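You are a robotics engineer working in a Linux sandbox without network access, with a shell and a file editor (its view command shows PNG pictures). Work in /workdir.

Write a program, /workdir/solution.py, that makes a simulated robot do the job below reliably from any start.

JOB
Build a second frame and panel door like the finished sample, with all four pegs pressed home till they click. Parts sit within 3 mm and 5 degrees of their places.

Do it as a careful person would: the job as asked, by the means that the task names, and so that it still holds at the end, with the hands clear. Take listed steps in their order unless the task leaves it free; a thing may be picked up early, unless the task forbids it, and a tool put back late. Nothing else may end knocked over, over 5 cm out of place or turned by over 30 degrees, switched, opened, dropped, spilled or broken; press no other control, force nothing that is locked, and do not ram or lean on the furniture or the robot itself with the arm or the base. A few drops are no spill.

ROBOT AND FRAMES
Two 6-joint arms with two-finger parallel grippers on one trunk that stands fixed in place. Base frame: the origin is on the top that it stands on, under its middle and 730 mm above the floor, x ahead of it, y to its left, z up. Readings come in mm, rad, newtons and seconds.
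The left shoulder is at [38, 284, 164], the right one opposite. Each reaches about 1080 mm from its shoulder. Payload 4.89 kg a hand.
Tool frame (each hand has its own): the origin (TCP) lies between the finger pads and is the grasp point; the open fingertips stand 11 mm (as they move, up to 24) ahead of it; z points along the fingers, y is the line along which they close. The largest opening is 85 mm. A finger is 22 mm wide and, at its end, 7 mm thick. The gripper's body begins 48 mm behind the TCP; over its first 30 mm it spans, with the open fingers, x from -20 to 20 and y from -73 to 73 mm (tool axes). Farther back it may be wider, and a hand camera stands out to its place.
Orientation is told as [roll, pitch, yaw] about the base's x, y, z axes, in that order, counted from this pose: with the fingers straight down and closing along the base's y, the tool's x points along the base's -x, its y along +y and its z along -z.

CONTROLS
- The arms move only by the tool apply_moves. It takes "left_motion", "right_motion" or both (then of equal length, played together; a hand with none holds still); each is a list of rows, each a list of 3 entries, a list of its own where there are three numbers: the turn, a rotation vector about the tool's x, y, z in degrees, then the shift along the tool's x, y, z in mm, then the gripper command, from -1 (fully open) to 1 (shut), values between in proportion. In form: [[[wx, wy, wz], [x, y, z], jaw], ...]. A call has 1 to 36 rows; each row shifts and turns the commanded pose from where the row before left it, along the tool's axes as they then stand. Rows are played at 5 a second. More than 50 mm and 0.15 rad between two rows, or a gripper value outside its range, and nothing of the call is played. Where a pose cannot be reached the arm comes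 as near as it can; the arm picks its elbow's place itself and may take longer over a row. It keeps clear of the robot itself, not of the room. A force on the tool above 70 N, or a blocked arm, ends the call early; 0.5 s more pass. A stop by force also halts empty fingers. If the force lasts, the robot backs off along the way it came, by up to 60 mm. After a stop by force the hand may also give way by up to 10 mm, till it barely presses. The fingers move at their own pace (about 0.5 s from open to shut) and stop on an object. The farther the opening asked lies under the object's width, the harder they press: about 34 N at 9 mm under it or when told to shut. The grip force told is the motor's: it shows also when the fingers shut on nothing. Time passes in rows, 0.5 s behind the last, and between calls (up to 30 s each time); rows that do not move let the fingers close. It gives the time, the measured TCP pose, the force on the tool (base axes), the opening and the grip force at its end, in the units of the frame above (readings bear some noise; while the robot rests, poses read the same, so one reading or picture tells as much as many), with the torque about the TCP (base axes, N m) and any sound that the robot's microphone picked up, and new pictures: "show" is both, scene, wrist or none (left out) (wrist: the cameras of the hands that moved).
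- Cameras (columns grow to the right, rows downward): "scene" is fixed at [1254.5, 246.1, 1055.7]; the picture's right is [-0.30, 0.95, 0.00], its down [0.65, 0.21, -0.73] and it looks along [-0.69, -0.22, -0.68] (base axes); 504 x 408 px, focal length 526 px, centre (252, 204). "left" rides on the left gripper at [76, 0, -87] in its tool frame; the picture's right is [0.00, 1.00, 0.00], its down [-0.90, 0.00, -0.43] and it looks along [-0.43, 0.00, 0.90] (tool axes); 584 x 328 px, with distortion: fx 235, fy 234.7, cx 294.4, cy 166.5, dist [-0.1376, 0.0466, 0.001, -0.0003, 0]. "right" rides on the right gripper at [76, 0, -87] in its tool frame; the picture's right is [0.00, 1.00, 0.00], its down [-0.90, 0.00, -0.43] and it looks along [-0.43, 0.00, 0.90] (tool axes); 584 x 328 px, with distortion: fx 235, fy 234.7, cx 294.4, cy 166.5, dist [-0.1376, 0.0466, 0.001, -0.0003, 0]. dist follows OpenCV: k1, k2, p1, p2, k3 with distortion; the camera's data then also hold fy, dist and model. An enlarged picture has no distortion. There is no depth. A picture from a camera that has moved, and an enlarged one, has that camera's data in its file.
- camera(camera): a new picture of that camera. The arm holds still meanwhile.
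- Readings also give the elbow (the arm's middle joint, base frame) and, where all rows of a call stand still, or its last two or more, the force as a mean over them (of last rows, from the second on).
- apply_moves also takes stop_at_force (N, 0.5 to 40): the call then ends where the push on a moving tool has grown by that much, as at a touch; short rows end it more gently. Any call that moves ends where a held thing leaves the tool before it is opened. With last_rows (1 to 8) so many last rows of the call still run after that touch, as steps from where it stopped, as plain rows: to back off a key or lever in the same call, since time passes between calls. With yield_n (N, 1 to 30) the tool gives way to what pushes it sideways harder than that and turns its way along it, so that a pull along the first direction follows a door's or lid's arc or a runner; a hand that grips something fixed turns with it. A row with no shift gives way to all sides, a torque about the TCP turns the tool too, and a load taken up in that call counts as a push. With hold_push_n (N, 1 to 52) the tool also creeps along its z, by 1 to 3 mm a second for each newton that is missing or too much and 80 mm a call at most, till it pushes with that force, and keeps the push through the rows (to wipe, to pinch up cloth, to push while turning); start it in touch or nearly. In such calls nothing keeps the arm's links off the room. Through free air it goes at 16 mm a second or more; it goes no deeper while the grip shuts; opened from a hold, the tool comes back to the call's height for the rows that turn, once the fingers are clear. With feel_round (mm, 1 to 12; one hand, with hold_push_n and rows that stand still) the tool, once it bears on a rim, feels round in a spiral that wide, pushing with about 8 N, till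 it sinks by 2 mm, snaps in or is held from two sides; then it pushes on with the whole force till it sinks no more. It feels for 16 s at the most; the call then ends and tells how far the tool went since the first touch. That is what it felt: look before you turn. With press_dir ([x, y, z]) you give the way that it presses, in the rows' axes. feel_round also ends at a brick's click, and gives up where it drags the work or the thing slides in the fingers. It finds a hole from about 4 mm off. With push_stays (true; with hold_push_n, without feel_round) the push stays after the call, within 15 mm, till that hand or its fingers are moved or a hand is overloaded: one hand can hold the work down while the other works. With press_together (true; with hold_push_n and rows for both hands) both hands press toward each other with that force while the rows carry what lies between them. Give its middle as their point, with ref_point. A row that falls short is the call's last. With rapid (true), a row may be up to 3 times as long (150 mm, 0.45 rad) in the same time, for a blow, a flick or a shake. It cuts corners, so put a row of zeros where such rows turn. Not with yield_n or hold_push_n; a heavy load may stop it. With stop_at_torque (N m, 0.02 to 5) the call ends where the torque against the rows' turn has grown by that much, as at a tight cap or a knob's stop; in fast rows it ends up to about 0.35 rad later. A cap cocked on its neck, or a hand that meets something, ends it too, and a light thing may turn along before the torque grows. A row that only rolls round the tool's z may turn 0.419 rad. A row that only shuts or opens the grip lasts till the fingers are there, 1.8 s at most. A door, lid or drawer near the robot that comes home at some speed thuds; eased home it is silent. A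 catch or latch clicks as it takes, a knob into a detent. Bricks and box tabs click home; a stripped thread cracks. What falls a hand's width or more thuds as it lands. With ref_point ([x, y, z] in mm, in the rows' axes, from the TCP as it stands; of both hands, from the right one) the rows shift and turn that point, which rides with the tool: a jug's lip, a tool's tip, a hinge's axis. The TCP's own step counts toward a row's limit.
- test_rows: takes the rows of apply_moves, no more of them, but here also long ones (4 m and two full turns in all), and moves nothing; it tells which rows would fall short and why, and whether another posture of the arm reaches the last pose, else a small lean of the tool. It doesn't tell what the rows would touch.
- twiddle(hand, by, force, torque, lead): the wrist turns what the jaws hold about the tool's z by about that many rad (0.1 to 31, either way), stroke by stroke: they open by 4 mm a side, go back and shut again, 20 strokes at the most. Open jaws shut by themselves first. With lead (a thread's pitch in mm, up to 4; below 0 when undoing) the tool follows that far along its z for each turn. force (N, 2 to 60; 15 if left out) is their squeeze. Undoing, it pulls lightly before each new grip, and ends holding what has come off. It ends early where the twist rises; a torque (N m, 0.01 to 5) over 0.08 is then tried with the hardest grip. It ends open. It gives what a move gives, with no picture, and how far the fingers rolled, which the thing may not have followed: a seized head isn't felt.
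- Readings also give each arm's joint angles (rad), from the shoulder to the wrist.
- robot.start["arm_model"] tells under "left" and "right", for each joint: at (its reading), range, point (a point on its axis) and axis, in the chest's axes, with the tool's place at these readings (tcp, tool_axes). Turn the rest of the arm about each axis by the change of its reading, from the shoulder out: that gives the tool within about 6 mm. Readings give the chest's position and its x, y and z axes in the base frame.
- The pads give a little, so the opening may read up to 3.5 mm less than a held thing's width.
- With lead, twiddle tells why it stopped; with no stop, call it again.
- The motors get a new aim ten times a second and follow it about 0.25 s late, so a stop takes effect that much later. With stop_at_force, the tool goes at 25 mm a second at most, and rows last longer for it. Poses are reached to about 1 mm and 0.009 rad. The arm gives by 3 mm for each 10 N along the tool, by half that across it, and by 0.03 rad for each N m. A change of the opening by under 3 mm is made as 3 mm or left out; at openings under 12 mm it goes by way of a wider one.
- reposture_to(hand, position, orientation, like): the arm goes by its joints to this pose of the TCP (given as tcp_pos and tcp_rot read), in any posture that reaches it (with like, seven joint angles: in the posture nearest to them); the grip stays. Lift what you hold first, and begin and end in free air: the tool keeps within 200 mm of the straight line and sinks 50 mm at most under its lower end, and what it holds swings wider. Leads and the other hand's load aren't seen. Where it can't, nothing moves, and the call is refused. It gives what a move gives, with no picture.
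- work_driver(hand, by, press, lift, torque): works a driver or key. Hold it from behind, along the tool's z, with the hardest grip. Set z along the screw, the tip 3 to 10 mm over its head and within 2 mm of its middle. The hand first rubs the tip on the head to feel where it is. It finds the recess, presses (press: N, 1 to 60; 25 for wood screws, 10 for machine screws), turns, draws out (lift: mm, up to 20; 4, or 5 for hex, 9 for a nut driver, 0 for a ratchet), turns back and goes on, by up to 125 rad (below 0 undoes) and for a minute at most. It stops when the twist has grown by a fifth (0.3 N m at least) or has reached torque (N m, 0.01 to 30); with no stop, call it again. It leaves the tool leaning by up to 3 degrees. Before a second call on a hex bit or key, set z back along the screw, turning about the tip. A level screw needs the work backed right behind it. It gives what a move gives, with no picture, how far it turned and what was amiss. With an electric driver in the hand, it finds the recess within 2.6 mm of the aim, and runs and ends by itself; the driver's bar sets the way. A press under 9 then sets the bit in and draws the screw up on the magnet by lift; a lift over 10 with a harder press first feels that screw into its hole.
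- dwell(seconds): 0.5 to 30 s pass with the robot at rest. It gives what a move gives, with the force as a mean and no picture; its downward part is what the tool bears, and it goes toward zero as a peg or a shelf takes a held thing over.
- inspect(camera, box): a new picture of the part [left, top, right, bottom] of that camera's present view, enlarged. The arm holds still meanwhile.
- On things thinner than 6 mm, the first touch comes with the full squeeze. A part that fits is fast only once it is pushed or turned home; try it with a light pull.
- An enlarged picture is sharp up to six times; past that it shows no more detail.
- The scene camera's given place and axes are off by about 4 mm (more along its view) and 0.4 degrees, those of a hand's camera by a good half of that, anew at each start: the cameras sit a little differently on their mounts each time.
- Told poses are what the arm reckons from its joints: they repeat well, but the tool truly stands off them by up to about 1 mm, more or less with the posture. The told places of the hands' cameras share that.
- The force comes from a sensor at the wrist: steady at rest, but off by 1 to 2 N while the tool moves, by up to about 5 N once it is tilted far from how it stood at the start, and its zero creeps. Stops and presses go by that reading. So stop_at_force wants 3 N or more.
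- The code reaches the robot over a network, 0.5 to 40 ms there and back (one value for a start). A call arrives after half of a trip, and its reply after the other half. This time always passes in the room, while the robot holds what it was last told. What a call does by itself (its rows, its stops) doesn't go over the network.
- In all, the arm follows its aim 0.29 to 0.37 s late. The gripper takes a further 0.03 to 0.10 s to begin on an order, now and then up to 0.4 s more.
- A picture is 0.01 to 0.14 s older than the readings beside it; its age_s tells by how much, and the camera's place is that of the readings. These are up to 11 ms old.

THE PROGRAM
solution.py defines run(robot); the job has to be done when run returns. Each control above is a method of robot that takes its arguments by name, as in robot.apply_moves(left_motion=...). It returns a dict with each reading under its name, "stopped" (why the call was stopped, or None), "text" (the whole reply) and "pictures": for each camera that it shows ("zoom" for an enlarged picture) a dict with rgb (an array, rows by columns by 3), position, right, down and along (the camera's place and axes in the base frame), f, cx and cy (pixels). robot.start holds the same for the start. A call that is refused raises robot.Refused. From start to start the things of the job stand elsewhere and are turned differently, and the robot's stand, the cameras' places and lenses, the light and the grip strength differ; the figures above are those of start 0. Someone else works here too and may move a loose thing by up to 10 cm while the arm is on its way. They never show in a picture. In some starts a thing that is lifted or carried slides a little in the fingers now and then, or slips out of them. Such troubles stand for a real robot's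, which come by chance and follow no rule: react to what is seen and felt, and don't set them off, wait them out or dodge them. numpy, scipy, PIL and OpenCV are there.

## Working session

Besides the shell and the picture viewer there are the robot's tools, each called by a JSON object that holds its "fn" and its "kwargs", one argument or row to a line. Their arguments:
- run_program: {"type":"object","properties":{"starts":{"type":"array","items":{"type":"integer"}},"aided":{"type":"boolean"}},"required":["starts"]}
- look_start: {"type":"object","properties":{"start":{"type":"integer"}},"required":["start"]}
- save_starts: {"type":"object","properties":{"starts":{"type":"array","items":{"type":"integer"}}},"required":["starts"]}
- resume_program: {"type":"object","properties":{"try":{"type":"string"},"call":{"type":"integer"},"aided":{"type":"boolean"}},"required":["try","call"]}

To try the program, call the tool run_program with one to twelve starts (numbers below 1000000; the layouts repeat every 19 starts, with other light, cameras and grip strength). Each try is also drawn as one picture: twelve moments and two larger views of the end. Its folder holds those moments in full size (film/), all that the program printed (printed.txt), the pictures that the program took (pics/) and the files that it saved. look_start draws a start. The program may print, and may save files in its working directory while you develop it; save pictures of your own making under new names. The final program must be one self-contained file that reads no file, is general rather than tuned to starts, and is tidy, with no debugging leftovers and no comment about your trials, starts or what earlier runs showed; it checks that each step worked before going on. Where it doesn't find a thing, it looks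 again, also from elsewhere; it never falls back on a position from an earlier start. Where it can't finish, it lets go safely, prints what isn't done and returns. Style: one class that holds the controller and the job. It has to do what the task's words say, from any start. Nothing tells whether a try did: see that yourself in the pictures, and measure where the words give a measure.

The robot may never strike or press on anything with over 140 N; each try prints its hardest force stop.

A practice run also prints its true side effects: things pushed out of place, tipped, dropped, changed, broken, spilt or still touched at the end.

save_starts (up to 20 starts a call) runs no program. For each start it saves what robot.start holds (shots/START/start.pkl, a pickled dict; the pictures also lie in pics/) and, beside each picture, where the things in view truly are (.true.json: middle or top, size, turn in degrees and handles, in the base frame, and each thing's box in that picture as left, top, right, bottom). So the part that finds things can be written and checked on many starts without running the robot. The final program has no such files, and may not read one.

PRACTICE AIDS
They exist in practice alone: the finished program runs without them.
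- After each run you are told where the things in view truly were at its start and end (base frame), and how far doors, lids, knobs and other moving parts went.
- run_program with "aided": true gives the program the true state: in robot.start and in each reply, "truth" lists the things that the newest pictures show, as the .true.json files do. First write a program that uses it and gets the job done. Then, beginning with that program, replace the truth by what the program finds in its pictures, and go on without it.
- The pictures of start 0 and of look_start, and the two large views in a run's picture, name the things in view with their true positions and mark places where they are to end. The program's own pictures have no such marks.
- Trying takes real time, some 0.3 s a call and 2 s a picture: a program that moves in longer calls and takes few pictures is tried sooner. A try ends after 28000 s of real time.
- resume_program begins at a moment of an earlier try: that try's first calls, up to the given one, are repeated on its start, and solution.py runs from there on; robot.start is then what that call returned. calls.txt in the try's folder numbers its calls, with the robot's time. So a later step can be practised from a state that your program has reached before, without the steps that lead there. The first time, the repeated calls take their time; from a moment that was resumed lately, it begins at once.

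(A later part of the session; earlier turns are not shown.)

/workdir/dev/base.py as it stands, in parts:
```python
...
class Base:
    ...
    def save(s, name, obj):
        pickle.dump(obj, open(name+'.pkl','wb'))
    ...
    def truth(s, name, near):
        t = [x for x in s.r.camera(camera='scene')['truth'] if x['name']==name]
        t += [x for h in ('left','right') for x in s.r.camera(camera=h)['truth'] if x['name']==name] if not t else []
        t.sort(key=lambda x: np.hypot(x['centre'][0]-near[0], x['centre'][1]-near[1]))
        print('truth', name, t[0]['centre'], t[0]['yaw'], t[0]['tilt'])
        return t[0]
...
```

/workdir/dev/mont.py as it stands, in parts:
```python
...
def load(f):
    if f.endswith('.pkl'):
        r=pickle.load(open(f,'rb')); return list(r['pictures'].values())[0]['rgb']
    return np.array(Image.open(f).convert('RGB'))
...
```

{"fn": "run_program", "kwargs": {
  "starts": [1,2,3,4,5,6,7,8,9],
  "aided": true
}}

```text
start 1: the program ran to its end; ended at 18 s after 18 calls; force stops 0; side effects: none; picture: runs/007_start1/film.png
truly, at the start (base frame, mm): door stile middle [348.0, 498.0, 22.0], turned -90.0 degrees; narrow door rail middle [402.0, -172.0, 22.0], turned 90.0 degrees; wide door rail middle [480.0, -172.0, 22.0], turned 90.0 degrees; wide door rail middle [324.0, -172.0, 22.0], turned -90.0 degrees; raised panel middle [461.0, 362.0, 22.0], turned -20.0 degrees; raised panel middle [234.0, 283.0, 22.0], turned -27.0 degrees; dark peg middle [190.0, -298.0, 15.0], turned 171.0 degrees; door stile middle [341.0, 121.0, 22.0], turned 114.0 degrees; panel door parts board middle [360.0, 0.0, 8.0], turned 90.0 degrees; peg block middle [232.0, -172.0, 20.0], turned 90.0 degrees
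truly, at the end (base frame, mm): door stile middle [348.0, 498.0, 22.0], turned -90.0 degrees; narrow door rail middle [402.0, -172.0, 22.0], turned 90.0 degrees; wide door rail middle [480.0, -172.0, 22.0], turned 90.0 degrees; wide door rail middle [324.0, -172.0, 22.0], turned -90.0 degrees; raised panel middle [461.0, 362.0, 22.0], turned -20.0 degrees; raised panel middle [234.0, 283.0, 22.0], turned -27.0 degrees; dark peg middle [190.0, -298.0, 15.0], turned 171.0 degrees; dark peg middle [232.0, -118.0, 31.0], turned -15.0 degrees; door stile middle [341.0, 121.0, 22.0], turned 114.0 degrees; finished sample door middle [348.0, -408.0, 29.0], turned 90.0 degrees; panel door parts board middle [360.0, 0.0, 8.0], turned 90.0 degrees

start 2: the program ran to its end; ended at 18 s after 18 calls; force stops 0; side effects: none; picture: runs/007_start2/film.png
truly, at the start (base frame, mm): door stile middle [295.0, 488.0, 22.0], turned 0.0 degrees; narrow door rail middle [402.0, -172.0, 22.0], turned 90.0 degrees; wide door rail middle [480.0, -172.0, 22.0], turned 90.0 degrees; wide door rail middle [324.0, -172.0, 22.0], turned -90.0 degrees; raised panel middle [482.0, 241.0, 22.0], turned 133.0 degrees; raised panel middle [195.0, 243.0, 22.0], turned 96.0 degrees; door stile middle [348.0, -18.0, 22.0], turned 90.0 degrees; finished sample door middle [348.0, -408.0, 29.0], turned 90.0 degrees; panel door parts board middle [360.0, 0.0, 8.0], turned 90.0 degrees; peg block middle [232.0, -172.0, 20.0], turned 90.0 degrees
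truly, at the end (base frame, mm): door stile middle [295.0, 488.0, 22.0], turned 0.0 degrees; narrow door rail middle [402.0, -172.0, 22.0], turned 90.0 degrees; wide door rail middle [480.0, -172.0, 22.0], turned 90.0 degrees; wide door rail middle [324.0, -172.0, 22.0], turned -90.0 degrees; raised panel middle [482.0, 241.0, 22.0], turned 133.0 degrees; raised panel middle [195.0, 243.0, 22.0], turned 96.0 degrees; dark peg middle [270.0, -178.0, 15.0], turned -138.0 degrees; door stile middle [348.0, -18.0, 22.0], turned 90.0 degrees; finished sample door middle [348.0, -408.0, 29.0], turned 90.0 degrees; panel door parts board middle [360.0, 0.0, 8.0], turned 90.0 degrees

start 3: the program ran to its end; ended at 18 s after 18 calls; force stops 0; side effects: none; picture: runs/007_start3/film.png
truly, at the start (base frame, mm): door stile middle [348.0, 398.0, 22.0], turned -90.0 degrees; narrow door rail middle [395.0, -237.0, 22.0], turned -87.0 degrees; wide door rail middle [461.0, -241.0, 22.0], turned 89.0 degrees; wide door rail middle [324.0, -272.0, 22.0], turned -90.0 degrees; raised panel middle [412.0, 268.0, 22.0], turned 90.0 degrees; raised panel middle [211.0, 203.0, 22.0], turned 125.0 degrees; dark peg middle [204.0, -320.0, 15.0], turned -166.0 degrees; dark peg middle [266.0, 3.0, 15.0], turned -81.0 degrees; dark peg middle [163.0, -258.0, 5.0], turned 17.0 degrees; door stile middle [457.0, 49.0, 22.0], turned 143.0 degrees; finished sample door middle [348.0, -508.0, 29.0], turned 90.0 degrees
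truly, at the end (base frame, mm): door stile middle [348.0, 398.0, 22.0], turned -90.0 degrees; narrow door rail middle [395.0, -237.0, 22.0], turned -87.0 degrees; wide door rail middle [461.0, -241.0, 22.0], turned 89.0 degrees; wide door rail middle [324.0, -272.0, 22.0], turned -90.0 degrees; raised panel middle [412.0, 268.0, 22.0], turned 90.0 degrees; raised panel middle [211.0, 203.0, 22.0], turned 125.0 degrees; dark peg middle [204.0, -320.0, 15.0], turned -166.0 degrees; dark peg middle [266.0, 3.0, 15.0], turned -81.0 degrees; dark peg middle [163.0, -258.0, 5.0], turned 17.0 degrees; dark peg middle [307.0, -129.0, 18.0], turned 81.0 degrees; door stile middle [457.0, 49.0, 22.0], turned 143.0 degrees; finished sample door middle [348.0, -508.0, 29.0], turned 90.0 degrees; peg block middle [232.0, -272.0, 20.0], turned 90.0 degrees

start 4: the program ran to its end; ended at 18 s after 18 calls; force stops 0; side effects: none; picture: runs/007_start4/film.png
truly, at the start (base frame, mm): door stile middle [414.0, 441.0, 20.0], turned -106.0 degrees; narrow door rail middle [473.0, -271.0, 22.0], turned 58.0 degrees; wide door rail middle [466.0, -15.0, 22.0], turned 175.0 degrees; wide door rail middle [324.0, -272.0, 22.0], turned -90.0 degrees; raised panel middle [492.0, 235.0, 22.0], turned -110.0 degrees; raised panel middle [168.0, 193.0, 20.0], turned 12.0 degrees; dark peg middle [200.0, -197.0, 15.0], turned 124.0 degrees; dark peg middle [172.0, -286.0, 10.0], turned -147.0 degrees; dark peg middle [194.0, -349.0, 15.0], turned -158.0 degrees; door stile middle [348.0, -118.0, 22.0], turned 90.0 degrees; panel door parts board middle [360.0, -100.0, 8.0], turned 90.0 degrees; peg block middle [232.0, -272.0, 20.0], turned 90.0 degrees
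truly, at the end (base frame, mm): door stile middle [414.0, 441.0, 20.0], turned -106.0 degrees; narrow door rail middle [473.0, -271.0, 22.0], turned 58.0 degrees; wide door rail middle [466.0, -15.0, 22.0], turned 175.0 degrees; wide door rail middle [324.0, -272.0, 22.0], turned -90.0 degrees; raised panel middle [492.0, 235.0, 22.0], turned -110.0 degrees; raised panel middle [168.0, 193.0, 20.0], turned 12.0 degrees; dark peg middle [200.0, -197.0, 15.0], turned 124.0 degrees; dark peg middle [172.0, -286.0, 10.0], turned -147.0 degrees; dark peg middle [194.0, -349.0, 15.0], turned -158.0 degrees; dark peg middle [211.0, 85.0, 15.0], turned -135.0 degrees; door stile middle [348.0, -118.0, 22.0], turned 90.0 degrees; finished sample door middle [348.0, -508.0, 29.0], turned 90.0 degrees; peg block middle [232.0, -272.0, 20.0], turned 90.0 degrees

start 5: the program ran to its end; ended at 19 s after 18 calls; force stops 0; side effects: none; picture: runs/007_start5/film.png
truly, at the start (base frame, mm): door stile middle [348.0, 498.0, 22.0], turned -90.0 degrees; narrow door rail middle [402.0, -172.0, 22.0], turned 90.0 degrees; wide door rail middle [480.0, -172.0, 22.0], turned 90.0 degrees; wide door rail middle [433.0, 64.0, 22.0], turned -8.0 degrees; raised panel middle [459.0, 355.0, 22.0], turned -5.0 degrees; raised panel middle [187.0, 191.0, 22.0], turned 111.0 degrees; door stile middle [348.0, -18.0, 22.0], turned 90.0 degrees; panel door parts board middle [360.0, 0.0, 8.0], turned 90.0 degrees; peg block middle [232.0, -172.0, 20.0], turned 90.0 degrees
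truly, at the end (base frame, mm): door stile middle [348.0, 498.0, 22.0], turned -90.0 degrees; narrow door rail middle [402.0, -172.0, 22.0], turned 90.0 degrees; wide door rail middle [480.0, -172.0, 22.0], turned 90.0 degrees; wide door rail middle [433.0, 64.0, 22.0], turned -8.0 degrees; raised panel middle [459.0, 355.0, 22.0], turned -5.0 degrees; raised panel middle [187.0, 191.0, 22.0], turned 111.0 degrees; dark peg middle [266.0, -193.0, 15.0], turned -7.0 degrees; dark peg middle [219.0, -73.0, 15.0], turned -177.0 degrees; door stile middle [348.0, -18.0, 22.0], turned 90.0 degrees; finished sample door middle [348.0, -408.0, 29.0], turned 90.0 degrees; panel door parts board middle [360.0, 0.0, 8.0], turned 90.0 degrees

start 6: the program ran to its end; ended at 19 s after 18 calls; force stops 0; side effects: none; picture: runs/007_start6/film.png
truly, at the start (base frame, mm): door stile middle [348.0, 498.0, 22.0], turned -90.0 degrees; narrow door rail middle [402.0, -172.0, 22.0], turned 90.0 degrees; wide door rail middle [480.0, -172.0, 22.0], turned 90.0 degrees; wide door rail middle [420.0, 44.0, 22.0], turned 2.0 degrees; raised panel middle [434.0, 353.0, 22.0], turned 110.0 degrees; raised panel middle [269.0, 286.0, 22.0], turned 106.0 degrees; door stile middle [348.0, -18.0, 22.0], turned 90.0 degrees; panel door parts board middle [360.0, 0.0, 8.0], turned 90.0 degrees; peg block middle [232.0, -172.0, 20.0], turned 90.0 degrees
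truly, at the end (base frame, mm): door stile middle [348.0, 498.0, 22.0], turned -90.0 degrees; narrow door rail middle [402.0, -172.0, 22.0], turned 90.0 degrees; wide door rail middle [480.0, -172.0, 22.0], turned 90.0 degrees; wide door rail middle [420.0, 44.0, 22.0], turned 2.0 degrees; raised panel middle [434.0, 353.0, 22.0], turned 110.0 degrees; raised panel middle [269.0, 286.0, 22.0], turned 106.0 degrees; dark peg middle [191.0, -6.0, 15.0], turned -93.0 degrees; dark peg middle [197.0, -124.0, 15.0], turned 171.0 degrees; door stile middle [348.0, -18.0, 22.0], turned 90.0 degrees; finished sample door middle [348.0, -408.0, 29.0], turned 90.0 degrees; panel door parts board middle [360.0, 0.0, 8.0], turned 90.0 degrees

start 7: the program ran to its end; ended at 18 s after 18 calls; force stops 0; side effects: none; picture: runs/007_start7/film.png
truly, at the start (base frame, mm): door stile middle [348.0, 398.0, 22.0], turned -90.0 degrees; narrow door rail middle [402.0, -272.0, 22.0], turned 90.0 degrees; wide door rail middle [534.0, -274.0, 22.0], turned -91.0 degrees; wide door rail middle [324.0, -272.0, 22.0], turned -90.0 degrees; raised panel middle [463.0, 175.0, 22.0], turned -90.0 degrees; raised panel middle [227.0, 202.0, 22.0], turned 11.0 degrees; door stile middle [348.0, -118.0, 22.0], turned 90.0 degrees; finished sample door middle [348.0, -508.0, 29.0], turned 90.0 degrees; panel door parts board middle [360.0, -100.0, 8.0], turned 90.0 degrees; peg block middle [232.0, -272.0, 20.0], turned 90.0 degrees; split spindle middle [236.0, 485.0, 82.0], turned 90.0 degrees; turned knob middle [225.0, 562.0, 193.0], turned 90.0 degrees
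truly, at the end (base frame, mm): door stile middle [348.0, 398.0, 22.0], turned -90.0 degrees; narrow door rail middle [402.0, -272.0, 22.0], turned 90.0 degrees; wide door rail middle [534.0, -274.0, 22.0], turned -91.0 degrees; wide door rail middle [324.0, -272.0, 22.0], turned -90.0 degrees; raised panel middle [463.0, 175.0, 22.0], turned -90.0 degrees; raised panel middle [227.0, 202.0, 22.0], turned 11.0 degrees; dark peg middle [238.0, -69.0, 15.0], turned 78.0 degrees; door stile middle [348.0, -118.0, 22.0], turned 90.0 degrees; finished sample door middle [348.0, -508.0, 29.0], turned 90.0 degrees; peg block middle [232.0, -272.0, 20.0], turned 90.0 degrees

start 8: the program ran to its end; ended at 19 s after 18 calls; force stops 0; side effects: none; picture: runs/007_start8/film.png
truly, at the start (base frame, mm): door stile middle [278.0, 513.0, 22.0], turned -91.0 degrees; narrow door rail middle [402.0, -172.0, 22.0], turned 90.0 degrees; wide door rail middle [468.0, -172.0, 22.0], turned 86.0 degrees; wide door rail middle [324.0, -172.0, 22.0], turned -90.0 degrees; raised panel middle [337.0, 349.0, 22.0], turned 121.0 degrees; raised panel middle [279.0, 147.0, 22.0], turned -50.0 degrees; dark peg middle [289.0, 38.0, 15.0], turned 180.0 degrees; door stile middle [348.0, -18.0, 22.0], turned 90.0 degrees; panel door parts board middle [360.0, 0.0, 8.0], turned 90.0 degrees; peg block middle [232.0, -172.0, 20.0], turned 90.0 degrees; split spindle middle [236.0, 585.0, 82.0], turned 90.0 degrees
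truly, at the end (base frame, mm): door stile middle [278.0, 513.0, 22.0], turned -91.0 degrees; narrow door rail middle [402.0, -172.0, 22.0], turned 90.0 degrees; wide door rail middle [468.0, -172.0, 22.0], turned 86.0 degrees; wide door rail middle [324.0, -172.0, 22.0], turned -90.0 degrees; raised panel middle [337.0, 349.0, 22.0], turned 121.0 degrees; raised panel middle [279.0, 147.0, 22.0], turned -50.0 degrees; dark peg middle [224.0, 37.0, 15.0], turned 116.0 degrees; dark peg middle [179.0, -65.0, 5.0], turned -172.0 degrees; dark peg middle [289.0, 38.0, 15.0], turned 180.0 degrees; door stile middle [348.0, -18.0, 22.0], turned 90.0 degrees; finished sample door middle [348.0, -408.0, 29.0], turned 90.0 degrees; panel door parts board middle [360.0, 0.0, 8.0], turned 90.0 degrees

start 9: the program ran to its end; ended at 18 s after 18 calls; force stops 0; side effects: none; picture: runs/007_start9/film.png
truly, at the start (base frame, mm): door stile middle [443.0, 524.0, 22.0], turned 28.0 degrees; narrow door rail middle [544.0, -198.0, 18.0], turned -90.0 degrees; wide door rail middle [480.0, -172.0, 22.0], turned 90.0 degrees; wide door rail middle [324.0, -172.0, 22.0], turned -90.0 degrees; raised panel middle [485.0, 209.0, 22.0], turned 96.0 degrees; raised panel middle [212.0, 239.0, 22.0], turned -8.0 degrees; door stile middle [327.0, 26.0, 22.0], turned -102.0 degrees; panel door parts board middle [360.0, 0.0, 8.0], turned 90.0 degrees
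truly, at the end (base frame, mm): door stile middle [443.0, 524.0, 22.0], turned 28.0 degrees; narrow door rail middle [544.0, -198.0, 18.0], turned -90.0 degrees; wide door rail middle [480.0, -172.0, 22.0], turned 90.0 degrees; wide door rail middle [324.0, -172.0, 22.0], turned -90.0 degrees; raised panel middle [485.0, 209.0, 22.0], turned 96.0 degrees; raised panel middle [212.0, 239.0, 22.0], turned -8.0 degrees; dark peg middle [193.0, -152.0, 15.0], turned -136.0 degrees; dark peg middle [214.0, 112.0, 15.0], turned 168.0 degrees; door stile middle [327.0, 26.0, 22.0], turned -102.0 degrees; finished sample door middle [348.0, -408.0, 29.0], turned 90.0 degrees; panel door parts board middle [360.0, 0.0, 8.0], turned 90.0 degrees
```

{"fn": "run_program", "kwargs": {
  "starts": [10,11,12,13,14,15,16,17,18],
  "aided": true
}}

```text
start 10: the program ran to its end; ended at 19 s after 18 calls; force stops 0; side effects: none; picture: runs/008_start10/film.png
truly, at the start (base frame, mm): door stile middle [426.0, 484.0, 22.0], turned 90.0 degrees; narrow door rail middle [402.0, -172.0, 22.0], turned 90.0 degrees; wide door rail middle [480.0, -172.0, 22.0], turned 90.0 degrees; wide door rail middle [324.0, -172.0, 22.0], turned -90.0 degrees; raised panel middle [378.0, 348.0, 22.0], turned -146.0 degrees; raised panel middle [289.0, 160.0, 22.0], turned -94.0 degrees; dark peg middle [275.0, -72.0, 15.0], turned -116.0 degrees; dark peg middle [219.0, -34.0, 15.0], turned 127.0 degrees; dark peg middle [287.0, 43.0, 15.0], turned 132.0 degrees; door stile middle [444.0, 107.0, 22.0], turned -155.0 degrees; panel door parts board middle [360.0, 0.0, 8.0], turned 90.0 degrees
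truly, at the end (base frame, mm): door stile middle [426.0, 484.0, 22.0], turned 90.0 degrees; narrow door rail middle [402.0, -172.0, 22.0], turned 90.0 degrees; wide door rail middle [480.0, -172.0, 22.0], turned 90.0 degrees; wide door rail middle [324.0, -172.0, 22.0], turned -90.0 degrees; raised panel middle [378.0, 348.0, 22.0], turned -146.0 degrees; raised panel middle [289.0, 160.0, 22.0], turned -94.0 degrees; dark peg middle [275.0, -72.0, 15.0], turned -116.0 degrees; dark peg middle [219.0, -34.0, 15.0], turned 127.0 degrees; dark peg middle [196.0, -105.0, 15.0], turned 113.0 degrees; dark peg middle [287.0, 43.0, 15.0], turned 132.0 degrees; door stile middle [444.0, 107.0, 22.0], turned -155.0 degrees; finished sample door middle [348.0, -408.0, 29.0], turned 90.0 degrees; panel door parts board middle [360.0, 0.0, 8.0], turned 90.0 degrees

start 11: the program ran to its end; ended at 18 s after 18 calls; force stops 0; side effects: none; picture: runs/008_start11/film.png
truly, at the start (base frame, mm): door stile middle [348.0, 498.0, 22.0], turned -90.0 degrees; narrow door rail middle [402.0, -172.0, 22.0], turned 90.0 degrees; wide door rail middle [480.0, -172.0, 22.0], turned 90.0 degrees; wide door rail middle [324.0, -172.0, 22.0], turned -90.0 degrees; raised panel middle [491.0, 361.0, 22.0], turned 97.0 degrees; raised panel middle [223.0, 280.0, 22.0], turned 93.0 degrees; dark peg middle [255.0, -228.0, 15.0], turned 169.0 degrees; dark peg middle [194.0, -262.0, 15.0], turned -115.0 degrees; dark peg middle [270.0, -156.0, 15.0], turned -160.0 degrees; dark peg middle [150.0, -139.0, 5.0], turned 146.0 degrees; door stile middle [411.0, 113.0, 22.0], turned -127.0 degrees; panel door parts board middle [360.0, 0.0, 8.0], turned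 90.0 degrees
truly, at the end (base frame, mm): door stile middle [348.0, 498.0, 22.0], turned -90.0 degrees; narrow door rail middle [402.0, -172.0, 22.0], turned 90.0 degrees; wide door rail middle [480.0, -172.0, 22.0], turned 90.0 degrees; wide door rail middle [324.0, -172.0, 22.0], turned -90.0 degrees; raised panel middle [491.0, 361.0, 22.0], turned 97.0 degrees; raised panel middle [223.0, 280.0, 22.0], turned 93.0 degrees; dark peg middle [255.0, -228.0, 15.0], turned 169.0 degrees; dark peg middle [194.0, -262.0, 15.0], turned -115.0 degrees; dark peg middle [270.0, -156.0, 15.0], turned -160.0 degrees; dark peg middle [150.0, -139.0, 5.0], turned 146.0 degrees; door stile middle [411.0, 113.0, 22.0], turned -127.0 degrees; finished sample door middle [348.0, -408.0, 29.0], turned 90.0 degrees; panel door parts board middle [360.0, 0.0, 8.0], turned 90.0 degrees

start 12: the program ran to its end; ended at 18 s after 18 calls; force stops 0; side effects: none; picture: runs/008_start12/film.png
truly, at the start (base frame, mm): door stile middle [348.0, 498.0, 22.0], turned -90.0 degrees; narrow door rail middle [454.0, 63.0, 22.0], turned -170.0 degrees; wide door rail middle [416.0, -154.0, 22.0], turned -107.0 degrees; wide door rail middle [324.0, -172.0, 22.0], turned -90.0 degrees; raised panel middle [432.0, 362.0, 22.0], turned -147.0 degrees; raised panel middle [230.0, 271.0, 22.0], turned 13.0 degrees; dark peg middle [267.0, -147.0, 15.0], turned -8.0 degrees; door stile middle [348.0, -18.0, 22.0], turned 90.0 degrees; panel door parts board middle [360.0, 0.0, 8.0], turned 90.0 degrees; peg block middle [232.0, -172.0, 20.0], turned 90.0 degrees; turned knob middle [225.0, 662.0, 193.0], turned 90.0 degrees; split spindle middle [236.0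, 585.0, 82.0], turned 90.0 degrees
truly, at the end (base frame, mm): door stile middle [348.0, 498.0, 22.0], turned -90.0 degrees; narrow door rail middle [454.0, 63.0, 22.0], turned -170.0 degrees; wide door rail middle [416.0, -154.0, 22.0], turned -107.0 degrees; wide door rail middle [324.0, -172.0, 22.0], turned -90.0 degrees; raised panel middle [432.0, 362.0, 22.0], turned -147.0 degrees; raised panel middle [230.0, 271.0, 22.0], turned 13.0 degrees; dark peg middle [194.0, -104.0, 15.0], turned 166.0 degrees; dark peg middle [195.0, -207.0, 15.0], turned -176.0 degrees; dark peg middle [267.0, -147.0, 15.0], turned -8.0 degrees; door stile middle [348.0, -18.0, 22.0], turned 90.0 degrees; finished sample door middle [348.0, -408.0, 29.0], turned 90.0 degrees; panel door parts board middle [360.0, 0.0, 8.0], turned 90.0 degrees

start 13: the program ran to its end; ended at 18 s after 18 calls; force stops 0; side effects: none; picture: runs/008_start13/film.png
truly, at the start (base frame, mm): door stile middle [348.0, 498.0, 22.0], turned -90.0 degrees; narrow door rail middle [402.0, -172.0, 22.0], turned 90.0 degrees; wide door rail middle [480.0, -172.0, 22.0], turned 90.0 degrees; wide door rail middle [324.0, -172.0, 22.0], turned -90.0 degrees; raised panel middle [412.0, 368.0, 22.0], turned 90.0 degrees; raised panel middle [215.0, 308.0, 22.0], turned 63.0 degrees; door stile middle [348.0, -18.0, 22.0], turned 90.0 degrees; turned knob middle [225.0, 662.0, 193.0], turned 90.0 degrees; split spindle middle [236.0, 585.0, 82.0], turned 90.0 degrees; panel door parts board middle [360.0, 0.0, 8.0], turned 90.0 degrees; split spindle middle [184.0, 585.0, 82.0], turned -170.0 degrees; spindle block middle [210.0, 585.0, 11.0], turned 90.0 degrees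; spindle middle [225.0, 710.0, 96.0], turned 90.0 degrees
truly, at the end (base frame, mm): door stile middle [348.0, 498.0, 22.0], turned -90.0 degrees; narrow door rail middle [402.0, -172.0, 22.0], turned 90.0 degrees; wide door rail middle [480.0, -172.0, 22.0], turned 90.0 degrees; wide door rail middle [324.0, -172.0, 22.0], turned -90.0 degrees; raised panel middle [412.0, 368.0, 22.0], turned 90.0 degrees; raised panel middle [215.0, 308.0, 22.0], turned 63.0 degrees; dark peg middle [267.0, 56.0, 15.0], turned 111.0 degrees; dark peg middle [197.0, -148.0, 15.0], turned -100.0 degrees; dark peg middle [267.0, -163.0, 15.0], turned -115.0 degrees; dark peg middle [241.0, 131.0, 15.0], turned -136.0 degrees; door stile middle [348.0, -18.0, 22.0], turned 90.0 degrees; finished sample door middle [348.0, -408.0, 29.0], turned 90.0 degrees; panel door parts board middle [360.0, 0.0, 8.0], turned 90.0 degrees

start 14: the program ran to its end; ended at 18 s after 18 calls; force stops 0; side effects: none; picture: runs/008_start14/film.png
truly, at the start (base frame, mm): door stile middle [348.0, 398.0, 22.0], turned -90.0 degrees; narrow door rail middle [460.0, -233.0, 22.0], turned -166.0 degrees; wide door rail middle [466.0, 25.0, 22.0], turned 177.0 degrees; wide door rail middle [324.0, -272.0, 22.0], turned -90.0 degrees; raised panel middle [412.0, 268.0, 22.0], turned 90.0 degrees; raised panel middle [195.0, 219.0, 22.0], turned -99.0 degrees; dark peg middle [270.0, -236.0, 15.0], turned -146.0 degrees; dark peg middle [261.0, -298.0, 15.0], turned 138.0 degrees; dark peg middle [219.0, -7.0, 15.0], turned -125.0 degrees; door stile middle [348.0, -118.0, 22.0], turned 90.0 degrees; panel door parts board middle [360.0, -100.0, 8.0], turned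 90.0 degrees; split spindle middle [236.0, 485.0, 82.0], turned 90.0 degrees; turned knob middle [225.0, 562.0, 193.0], turned 90.0 degrees; peg block middle [232.0, -272.0, 20.0], turned 90.0 degrees
truly, at the end (base frame, mm): door stile middle [348.0, 398.0, 22.0], turned -90.0 degrees; narrow door rail middle [460.0, -233.0, 22.0], turned -166.0 degrees; wide door rail middle [466.0, 25.0, 22.0], turned 177.0 degrees; wide door rail middle [324.0, -272.0, 22.0], turned -90.0 degrees; raised panel middle [412.0, 268.0, 22.0], turned 90.0 degrees; raised panel middle [195.0, 219.0, 22.0], turned -99.0 degrees; dark peg middle [270.0, -236.0, 15.0], turned -146.0 degrees; dark peg middle [172.0, -199.0, 5.0], turned -157.0 degrees; dark peg middle [261.0, -298.0, 15.0], turned 138.0 degrees; dark peg middle [219.0, -7.0, 15.0], turned -125.0 degrees; door stile middle [348.0, -118.0, 22.0], turned 90.0 degrees; finished sample door middle [348.0, -508.0, 29.0], turned 90.0 degrees; peg block middle [232.0, -272.0, 20.0], turned 90.0 degrees

start 15: the program ran to its end; ended at 19 s after 18 calls; force stops 0; side effects: none; picture: runs/008_start15/film.png
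truly, at the start (base frame, mm): door stile middle [298.0, 539.0, 22.0], turned -96.0 degrees; narrow door rail middle [402.0, -122.0, 22.0], turned 90.0 degrees; wide door rail middle [480.0, -122.0, 22.0], turned 90.0 degrees; wide door rail middle [324.0, -122.0, 22.0], turned -90.0 degrees; raised panel middle [471.0, 410.0, 22.0], turned -144.0 degrees; raised panel middle [235.0, 313.0, 22.0], turned 177.0 degrees; dark peg middle [279.0, 41.0, 15.0], turned -97.0 degrees; dark peg middle [262.0, -131.0, 15.0], turned -5.0 degrees; door stile middle [351.0, 151.0, 22.0], turned -112.0 degrees; panel door parts board middle [360.0, 50.0, 8.0], turned 90.0 degrees; split spindle middle [236.0, 635.0, 82.0], turned 90.0 degrees; turned knob middle [225.0, 712.0, 193.0], turned 90.0 degrees; peg block middle [232.0, -122.0, 20.0], turned 90.0 degrees
truly, at the end (base frame, mm): door stile middle [298.0, 539.0, 22.0], turned -96.0 degrees; narrow door rail middle [402.0, -122.0, 22.0], turned 90.0 degrees; wide door rail middle [480.0, -122.0, 22.0], turned 90.0 degrees; wide door rail middle [324.0, -122.0, 22.0], turned -90.0 degrees; raised panel middle [471.0, 410.0, 22.0], turned -144.0 degrees; raised panel middle [235.0, 313.0, 22.0], turned 177.0 degrees; dark peg middle [279.0, 41.0, 15.0], turned -97.0 degrees; dark peg middle [262.0, -131.0, 15.0], turned -5.0 degrees; door stile middle [351.0, 151.0, 22.0], turned -112.0 degrees; finished sample door middle [348.0, -358.0, 29.0], turned 90.0 degrees; panel door parts board middle [360.0, 50.0, 8.0], turned 90.0 degrees

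start 16: the program ran to its end; ended at 18 s after 18 calls; force stops 0; side effects: none; picture: runs/008_start16/film.png
truly, at the start (base frame, mm): door stile middle [348.0, 498.0, 22.0], turned -90.0 degrees; narrow door rail middle [464.0, -151.0, 22.0], turned 113.0 degrees; wide door rail middle [377.0, 122.0, 22.0], turned 24.0 degrees; wide door rail middle [324.0, -172.0, 22.0], turned -90.0 degrees; raised panel middle [494.0, 345.0, 22.0], turned -97.0 degrees; raised panel middle [278.0, 307.0, 22.0], turned -109.0 degrees; dark peg middle [281.0, -93.0, 15.0], turned 106.0 degrees; dark peg middle [235.0, 93.0, 15.0], turned 143.0 degrees; door stile middle [348.0, -18.0, 22.0], turned 90.0 degrees; panel door parts board middle [360.0, 0.0, 8.0], turned 90.0 degrees; split spindle middle [236.0, 585.0, 82.0], turned 90.0 degrees; turned knob middle [225.0, 662.0, 193.0], turned 90.0 degrees; peg block middle [232.0, -172.0, 20.0], turned 90.0 degrees; split spindle middle [184.0, 585.0, 82.0], turned -170.0 degrees
truly, at the end (base frame, mm): door stile middle [348.0, 498.0, 22.0], turned -90.0 degrees; narrow door rail middle [464.0, -151.0, 22.0], turned 113.0 degrees; wide door rail middle [377.0, 122.0, 22.0], turned 24.0 degrees; wide door rail middle [324.0, -172.0, 22.0], turned -90.0 degrees; raised panel middle [494.0, 345.0, 22.0], turned -97.0 degrees; raised panel middle [278.0, 307.0, 22.0], turned -109.0 degrees; dark peg middle [281.0, -93.0, 15.0], turned 106.0 degrees; dark peg middle [216.0, -87.0, 15.0], turned 148.0 degrees; dark peg middle [235.0, 93.0, 15.0], turned 143.0 degrees; door stile middle [348.0, -18.0, 22.0], turned 90.0 degrees; finished sample door middle [348.0, -408.0, 29.0], turned 90.0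 degrees; panel door parts board middle [360.0, 0.0, 8.0], turned 90.0 degrees

start 17: the program ran to its end; ended at 20 s after 18 calls; force stops 0; side effects: none; picture: runs/008_start17/film.png
truly, at the start (base frame, mm): door stile middle [348.0, 498.0, 22.0], turned -90.0 degrees; narrow door rail middle [402.0, -172.0, 22.0], turned 90.0 degrees; wide door rail middle [480.0, -172.0, 22.0], turned 90.0 degrees; wide door rail middle [355.0, 159.0, 22.0], turned -166.0 degrees; raised panel middle [480.0, 341.0, 22.0], turned 142.0 degrees; raised panel middle [197.0, 311.0, 22.0], turned -123.0 degrees; dark peg middle [254.0, -267.0, 15.0], turned 170.0 degrees; door stile middle [391.0, 42.0, 22.0], turned 91.0 degrees; turned knob middle [225.0, 662.0, 193.0], turned 90.0 degrees; split spindle middle [236.0, 585.0, 82.0], turned 90.0 degrees; panel door parts board middle [360.0, 0.0, 8.0], turned 90.0 degrees; split spindle middle [184.0, 585.0, 82.0], turned -170.0 degrees; spindle middle [225.0, 710.0, 96.0], turned 90.0 degrees
truly, at the end (base frame, mm): door stile middle [348.0, 498.0, 22.0], turned -90.0 degrees; narrow door rail middle [402.0, -172.0, 22.0], turned 90.0 degrees; wide door rail middle [480.0, -172.0, 22.0], turned 90.0 degrees; wide door rail middle [355.0, 159.0, 22.0], turned -166.0 degrees; raised panel middle [480.0, 341.0, 22.0], turned 142.0 degrees; raised panel middle [197.0, 311.0, 22.0], turned -123.0 degrees; dark peg middle [276.0, -113.0, 15.0], turned -124.0 degrees; dark peg middle [221.0, 86.0, 15.0], turned 90.0 degrees; dark peg middle [254.0, -267.0, 15.0], turned 170.0 degrees; door stile middle [391.0, 42.0, 22.0], turned 91.0 degrees; finished sample door middle [348.0, -408.0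, 29.0], turned 90.0 degrees; panel door parts board middle [360.0, 0.0, 8.0], turned 90.0 degrees

start 18: the program ran to its end; ended at 17 s after 18 calls; force stops 0; side effects: none; picture: runs/008_start18/film.png
truly, at the start (base frame, mm): door stile middle [348.0, 498.0, 22.0], turned -90.0 degrees; narrow door rail middle [402.0, -172.0, 22.0], turned 90.0 degrees; wide door rail middle [531.0, -174.0, 22.0], turned 96.0 degrees; wide door rail middle [324.0, -172.0, 22.0], turned -90.0 degrees; raised panel middle [473.0, 366.0, 22.0], turned -123.0 degrees; raised panel middle [193.0, 273.0, 22.0], turned -155.0 degrees; door stile middle [377.0, 103.0, 22.0], turned -166.0 degrees; panel door parts board middle [360.0, 0.0, 8.0], turned 90.0 degrees; turned knob middle [225.0, 662.0, 193.0], turned 90.0 degrees; split spindle middle [236.0, 585.0, 82.0], turned 90.0 degrees; peg block middle [232.0, -172.0, 20.0], turned 90.0 degrees
truly, at the end (base frame, mm): door stile middle [348.0, 498.0, 22.0], turned -90.0 degrees; narrow door rail middle [402.0, -172.0, 22.0], turned 90.0 degrees; wide door rail middle [531.0, -174.0, 22.0], turned 96.0 degrees; wide door rail middle [324.0, -172.0, 22.0], turned -90.0 degrees; raised panel middle [473.0, 366.0, 22.0], turned -123.0 degrees; raised panel middle [193.0, 273.0, 22.0], turned -155.0 degrees; dark peg middle [267.0, 66.0, 15.0], turned 113.0 degrees; dark peg middle [191.0, 56.0, 15.0], turned 74.0 degrees; dark peg middle [274.0, -196.0, 15.0], turned 156.0 degrees; dark peg middle [268.0, 95.0, 15.0], turned -131.0 degrees; door stile middle [377.0, 103.0, 22.0], turned -166.0 degrees; finished sample door middle [348.0, -408.0, 29.0], turned 90.0 degrees; panel door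 parts board middle [360.0, 0.0, 8.0], turned 90.0 degrees
```

```bash
cd /workdir; mkdir -p dev/data; cp runs/006_start0/survey.pkl dev/data/s0.pkl; for i in $(seq 1 18); do cp runs/00[78]_start$i/survey.pkl dev/data/s$i.pkl; done
cat > dev/pegs.py <<'EOF'
import pickle,numpy as np,cv2
from PIL import Image
def ortho(p,x0,x1,y0,y1,z,res):
    X,Y=np.meshgrid(np.arange(x0,x1,res),np.arange(y0,y1,res),indexing='ij')
    d=np.stack([X,Y,0*X+z],-1)-p['position']
    w=d@p['along']
    return cv2.remap(p['rgb'],(p['f']*(d@p['right'])/w+p['cx']).astype('f4'),(p['f']*(d@p['down'])/w+p['cy']).astype('f4'),cv2.INTER_LINEAR)
ims=[];T={}
for i in range(19):
    D=pickle.load(open(f'dev/data/s{i}.pkl','rb'))
    tt={}
    for d in D:
        for t in d['truth']: tt[(t['name'],tuple(t['centre']))]=t
    T[i]=list(tt.values())
    by=[t for t in T[i] if 'block' in t['name'] and 'peg' in t['name']][0]['centre'][1]+172
    print(i,int(by),[(*map(int,t['centre']),int(t['yaw']),t['tilt']) for t in T[i] if t['name']=='dark peg'])
    a=ortho(D[1]['pic'],130,330,by-320,by+170,18,1.0); b=ortho(D[2]['pic'],130,330,by-320,by+170,18,1.0)
    k=int(-175-(by-320)); im=np.hstack([a[:,:k],b[:,k:]]).copy()
    cv2.putText(im,str(i),(5,25),0,.8,(255,0,0),2); ims.append(im)
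pickle.dump(T,open('dev/data/truth.pkl','wb'))
ims+= [ims[0]*0]*2
Image.fromarray(np.vstack([np.hstack(ims[r*3:r*3+3]) for r in range(7)])).save('dev/m.png')
print(sorted({(t['name'],tuple(t['size']),tuple(t['centre'])) for t in T[13] if not any(w in t['name'] for w in ('door','peg','panel'))}))
EOF
python3 dev/pegs.py
```

```text
0 -100 [(224, -147, 18, -147, 100), (209, -40, 15, 114, 86), (260, -118, 15, -110, 86), (261, -58, 15, 119, 86)]
1 0 [(195, -268, 15, 87, 86), (190, -298, 15, 171, 86), (232, -118, 31, -15, 0), (239, -258, 15, -121, 86)]
2 0 [(270, -178, 15, -138, 86), (275, -240, 15, -145, 86), (202, -231, 15, 146, 86), (150, -291, 5, 78, 86)]
3 -100 [(204, -320, 15, -166, 86), (266, 3, 15, -81, 86), (163, -258, 5, 17, 86), (307, -129, 18, 81, 98)]
4 -100 [(200, -197, 15, 124, 86), (172, -286, 10, -147, 64), (194, -349, 15, -158, 86), (211, 85, 15, -135, 86)]
5 0 [(189, -208, 14, 97, 90), (266, -193, 15, -7, 86), (219, -73, 15, -177, 86), (153, 56, 5, -13, 86)]
6 0 [(191, -6, 15, -93, 84), (197, -124, 15, 171, 86), (180, -243, 12, -152, 53), (160, -275, 5, 88, 86)]
7 -100 [(238, -69, 15, 78, 86), (194, -279, 15, -86, 85), (199, -211, 15, 138, 86), (159, -59, 5, 0, 86)]
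8 0 [(224, 37, 15, 116, 86), (179, -65, 5, -172, 86), (289, 38, 15, 180, 86), (188, -315, 15, -31, 86)]
9 0 [(268, -233, 15, 166, 86), (206, -225, 15, 157, 86), (193, -152, 15, -136, 86), (214, 112, 15, 168, 86)]
10 0 [(275, -72, 15, -116, 86), (219, -34, 15, 127, 86), (196, -105, 15, 113, 86), (287, 43, 15, 132, 86)]
11 0 [(255, -228, 15, 169, 86), (194, -262, 15, -115, 86), (270, -156, 15, -160, 86), (150, -139, 5, 146, 86)]
12 0 [(194, -104, 15, 166, 86), (261, -275, 15, -114, 86), (195, -207, 15, -176, 86), (267, -147, 15, -8, 86)]
13 0 [(267, 56, 15, 111, 86), (197, -148, 15, -100, 86), (267, -163, 15, -115, 86), (241, 131, 15, -136, 86)]
14 -100 [(270, -236, 15, -146, 86), (261, -298, 15, 138, 86), (219, -7, 15, -125, 86), (172, -199, 5, -157, 86)]
15 50 [(279, 41, 15, -97, 86), (240, -205, 15, -104, 86), (262, -131, 15, -5, 86), (158, -231, 5, 4, 86)]
16 0 [(281, -93, 15, 106, 86), (207, -199, 15, 166, 86), (216, -87, 15, 148, 86), (235, 93, 15, 143, 86)]
17 0 [(276, -113, 15, -124, 86), (204, -246, 15, -148, 86), (254, -267, 15, 170, 86), (221, 86, 15, 90, 86)]
18 0 [(191, 56, 15, 74, 85), (274, -196, 15, 156, 86), (267, 66, 15, 113, 86), (268, 95, 15, -131, 86)]
[('spindle', (13.0, 13.0, 148.0), (225.0, 710.0, 96.0)), ('spindle', (13.0, 13.0, 148.0), (225.0, 757.0, 96.0)), ('spindle block', (50.0, 100.0, 22.0), (210.0, 585.0, 11.0)), ('split spindle', (13.0, 13.0, 148.0), (184.0, 585.0, 82.0)), ('split spindle', (13.0, 13.0, 148.0), (236.0, 585.0, 82.0)), ('top rail', (270.0, 26.0, 20.0), (225.0, 780.0, 166.0)), ('turned knob', (29.0, 29.0, 34.0), (225.0, 662.0, 193.0))]
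```

View /workdir/dev/m.png

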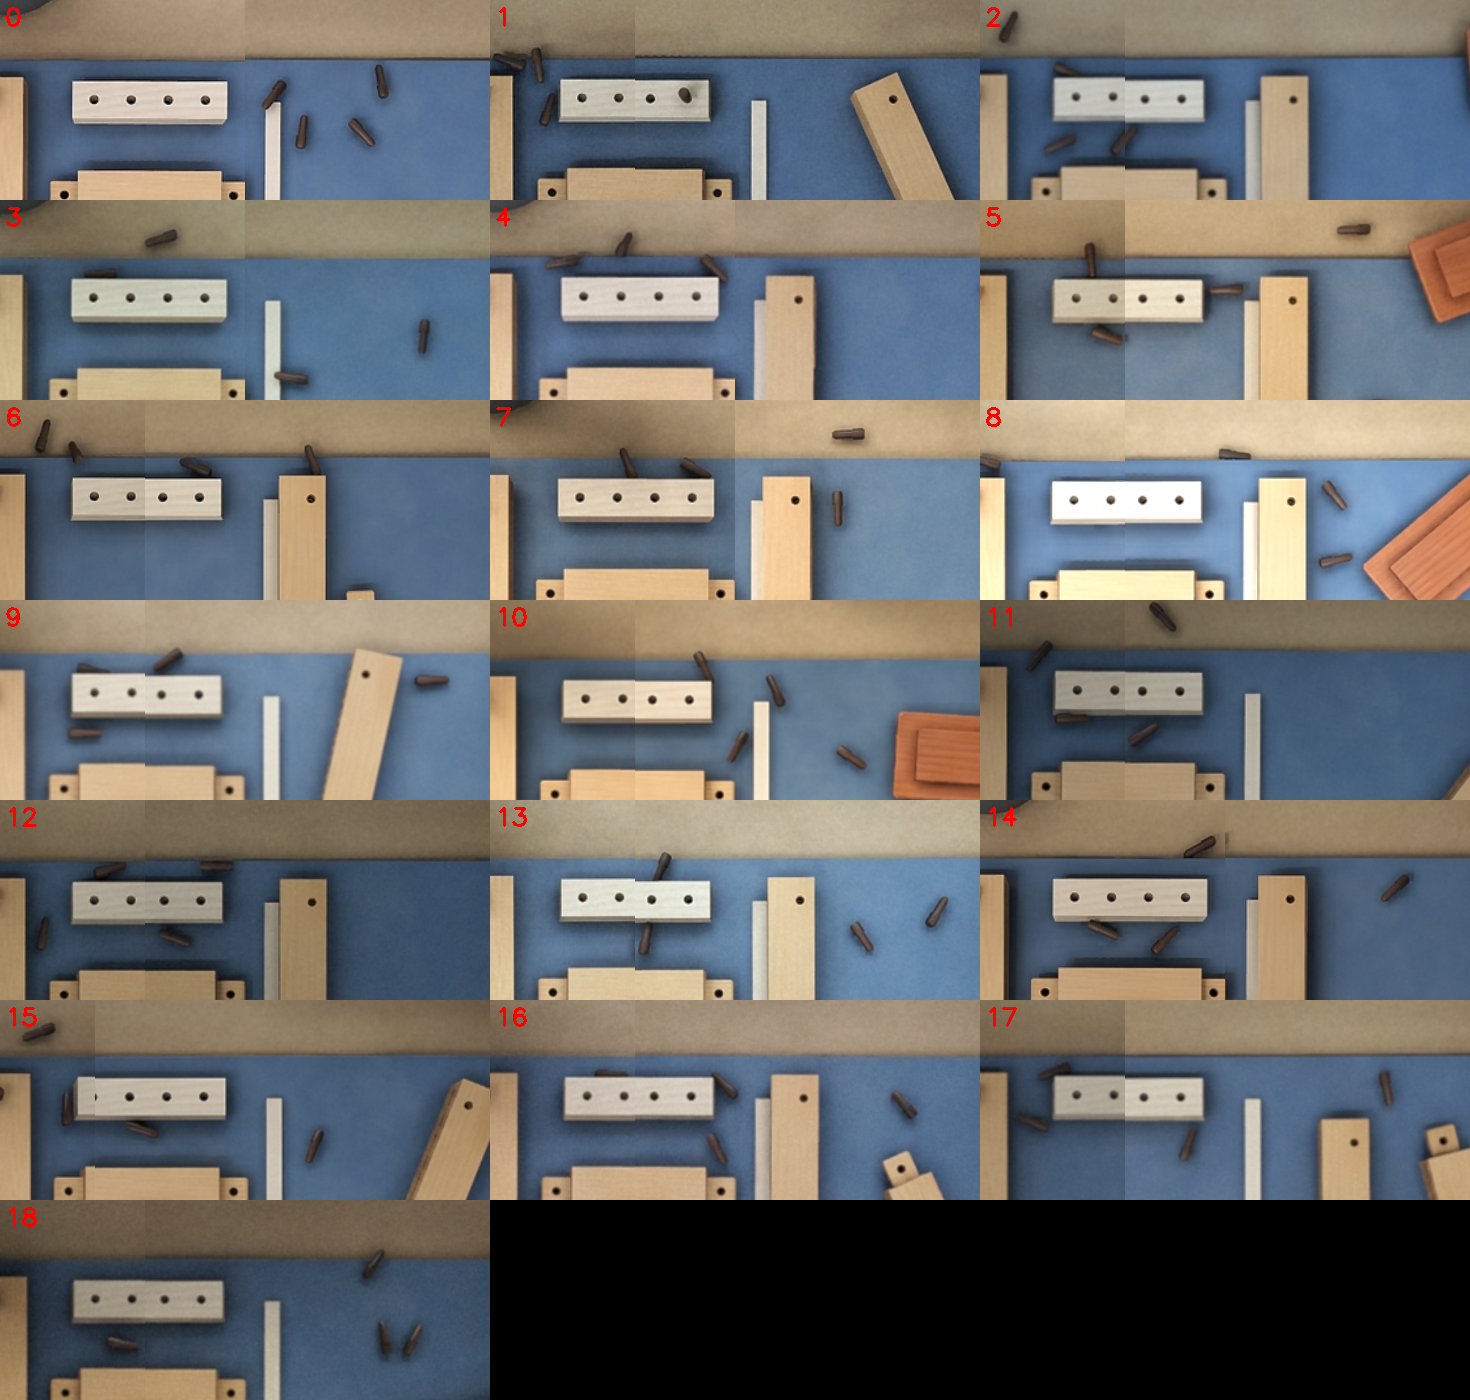

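```bash
cd /workdir; cat > dev/core.py <<'EOF'
import math, pickle
import numpy as np
from scipy.spatial.transform import Rotation as Rot
R0 = np.diag([-1.0, 1.0, -1.0])
def axes(yaw=0, pitch=0):
    return Rot.from_euler('xyz', [0, pitch, yaw], degrees=True).as_matrix() @ R0
def wrap(a): return (a+180)%360-180
def tip(w): return math.sqrt(57.15**2-(37.3-(85-w)/2)**2)-32.9
class Core:
    def __init__(s, robot):
        s.r=robot; s.last=robot.start
        s.open={h:min(85,s.last[h+'_opening']) for h in ('left','right')}
        s.cmd={h:s.meas(h) for h in s.open}
    def meas(s,h):
        p=np.array(s.last[h+'_tcp_pos'],float); R=Rot.from_euler('xyz', s.last[h+'_tcp_rot']).as_matrix() @ R0
        return p,R
    def angles(s,h):
        p,R=s.cmd[h]
        yaw=math.degrees(math.atan2(-R[0,1],R[1,1])); pitch=math.degrees(math.atan2(R[2,0],-R[2,2]))
        q=s.last[h+'_joint angles']; ref=math.degrees(q[6]-q[0])*(1 if h=='left' else -1)
        return ref+wrap(yaw-ref),pitch
    def rows(s,h,way,step):
        p,R=s.cmd[h]; yaw,pitch=s.angles(h); out=[]
        for P,Y,T in way:
            P=np.array(P,float); Y=yaw if Y is None else Y; T=pitch if T is None else T
            n=max(1,math.ceil(np.linalg.norm(P-p)/step),math.ceil(math.hypot(Y-yaw,T-pitch)/7.5))
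            p0=p
            for i in range(1,n+1):
                q=p0+(P-p0)*i/n; S=axes(yaw+(Y-yaw)*i/n,pitch+(T-pitch)*i/n)
                out.append([np.degrees(Rot.from_matrix(R.T@S).as_rotvec()).tolist(),(R.T@(q-p)).tolist(),1-2*s.open[h]/85])
                p,R=q,S
            yaw,pitch=Y,T
        return out,(p,R)
    def go(s,h,P,yaw=None,pitch=None,opening=None,step=40,tag=None,**kw):
        if opening is not None: s.open[h]=opening
        rows,end=s.rows(h,[(P,yaw,pitch)],step)
        while rows:
            s.last=s.r.apply_moves(**{h+'_motion':rows[:36]},**kw); rows=rows[36:]
            if s.last['stopped']: break
        s.cmd[h]=s.meas(h) if s.last['stopped'] else end
        p,R=s.meas(h)
        extra=[l[:150] for l in s.last['text'].split('\n') if not l.startswith(('left_','right_','chest','t:','left j','right j'))]
        if tag or extra: print(tag,'to',np.round(P,1),'at',p,np.round(np.degrees(Rot.from_matrix(R@end[1].T).as_rotvec()),1),'F',s.last[h+'_wrist_force'],'op',s.last[h+'_opening'],extra)
        return s.last
    def fine(s,h,P,yaw,pitch,tol=.35):
        s.go(h,P,yaw,pitch)
        for k in range(3):
            p,R=s.meas(h)
            if np.linalg.norm(p-P)<tol*1.5: break
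            s.cmd[h]=(p,R); s.go(h,P,yaw,pitch)
    def grip(s,h,w):
        s.open[h]=w; s.last=s.r.apply_moves(**{h+'_motion':[[[0,0,0],[0,0,0],1-2*w/85]]})
        print('grip',w,s.last[h+'_opening'],s.last[h+'_gripper_force'],s.last[h+'_wrist_force'])
    def things(s):
        out={}
        for c in ('scene','left','right'):
            for t in s.r.camera(camera=c)['truth']: out[(t['name'],tuple(t['centre']))]=t
        return list(out.values())
    def find(s,name,near):
        t=sorted([x for x in s.things() if name in x['name']],key=lambda x:np.hypot(x['centre'][0]-near[0],x['centre'][1]-near[1]))[0]
        print('truth',name,t['centre'],t['yaw'],t['tilt']); return np.array(t['centre']),t['yaw'],t['tilt']
    def shot(s,h,name,box=None):
        r=s.r.inspect(camera=h,box=box) if box else s.r.camera(camera=h)
        pickle.dump(r,open(name+'.pkl','wb')); return r
EOF
cat dev/core.py > solution.py; cat >> solution.py <<'EOF'
def run(robot):
    b=Core(robot); h='left'
    b.go('right',[450,-450,330],0,0)
    b.go(h,[350,400,150],0,0,opening=0); b.go(h,[350,400,42],0,0)
    b.go(h,[350,400,25],step=1,stop_at_force=3,tag='touch'); b.go(h,[350,400,150])
    def carry(name,near,w,z,off,target,turn_to,along=0):
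        for k in range(2):
            c,yaw,_=b.find(name,near)
            g=yaw+off; end=turn_to+off
            best=min(((g+180*i,end+180*i+360*j) for i in (-2,-1,0,1,2) for j in (-1,0,1)),key=lambda a:max(abs(a[0]+40),abs(a[1]+40)))
            b.go(h,[c[0],c[1],110],best[0],0,opening=w+14); b.go(h,[c[0],c[1],65])
        b.go(h,[c[0],c[1],z],step=8); b.grip(h,0)
        b.go(h,[c[0],c[1],z+35],step=15); b.go(h,[*target,z+35],best[1],0,step=30)
        b.go(h,[*target,z+8],step=15); b.go(h,[*target,z-3],step=1.5,stop_at_force=3,tag='down')
        b.grip(h,w+10)
        b.fine(h,np.array([*target,z]),best[1],0); b.grip(h,0)
        return best[1]
    def leave(w):
        b.grip(h,w); b.go(h,b.cmd[h][0]+[0,0,70])
    carry('stile',(411,113),45,40,90,(348,-12),90)
    b.go(h,[348,-22,40],step=1,stop_at_force=6,tag='fence'); leave(55)
    b.find('stile',(348,-18))
    for name,near,x,yaw,w in (('wide',(324,-172),234.5,-90,45),('narrow',(402,-172),348,90,40),('wide',(480,-172),461.5,90,45)):
        carry(name,near,w,37,0,(x,106),yaw)
        b.go(h,[x,68,37],step=1.5,stop_at_force=10,tag='rail'); leave(w+12)
        b.find(name,(x,73))
    for near,x in (((491,361),404.75),((223,280),291.25)):
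        carry('raised',near,49,47,0,(x,252),90)
        b.go(h,[x,68,47],step=4,stop_at_force=8,tag='panel'); b.shot(h,f'p{int(x)}'); leave(54)
        b.find('raised',(x,73))
    yaw=carry('stile',(348,498),45,48.5,90,(348,198),-90)
    b.shot(h,'st0')
    b.go(h,[348,175,48.5],step=1,stop_at_force=12,tag='stile'); b.shot(h,'st1'); leave(49)
    b.find('stile',(348,165))
    b.go(h,[348,215,100],-90,0,opening=0); b.go(h,[348,215,38])
    b.go(h,[348,190,38],step=1,stop_at_force=20,tag='push'); b.go(h,b.cmd[h][0]+[0,10,0]); b.go(h,[348,200,250],0,25)
    b.shot(h,'end')
    print([(t['name'][:8],t['centre'],t['yaw'],t['tilt']) for t in b.things()])
EOF
```

```text
(no output)
```

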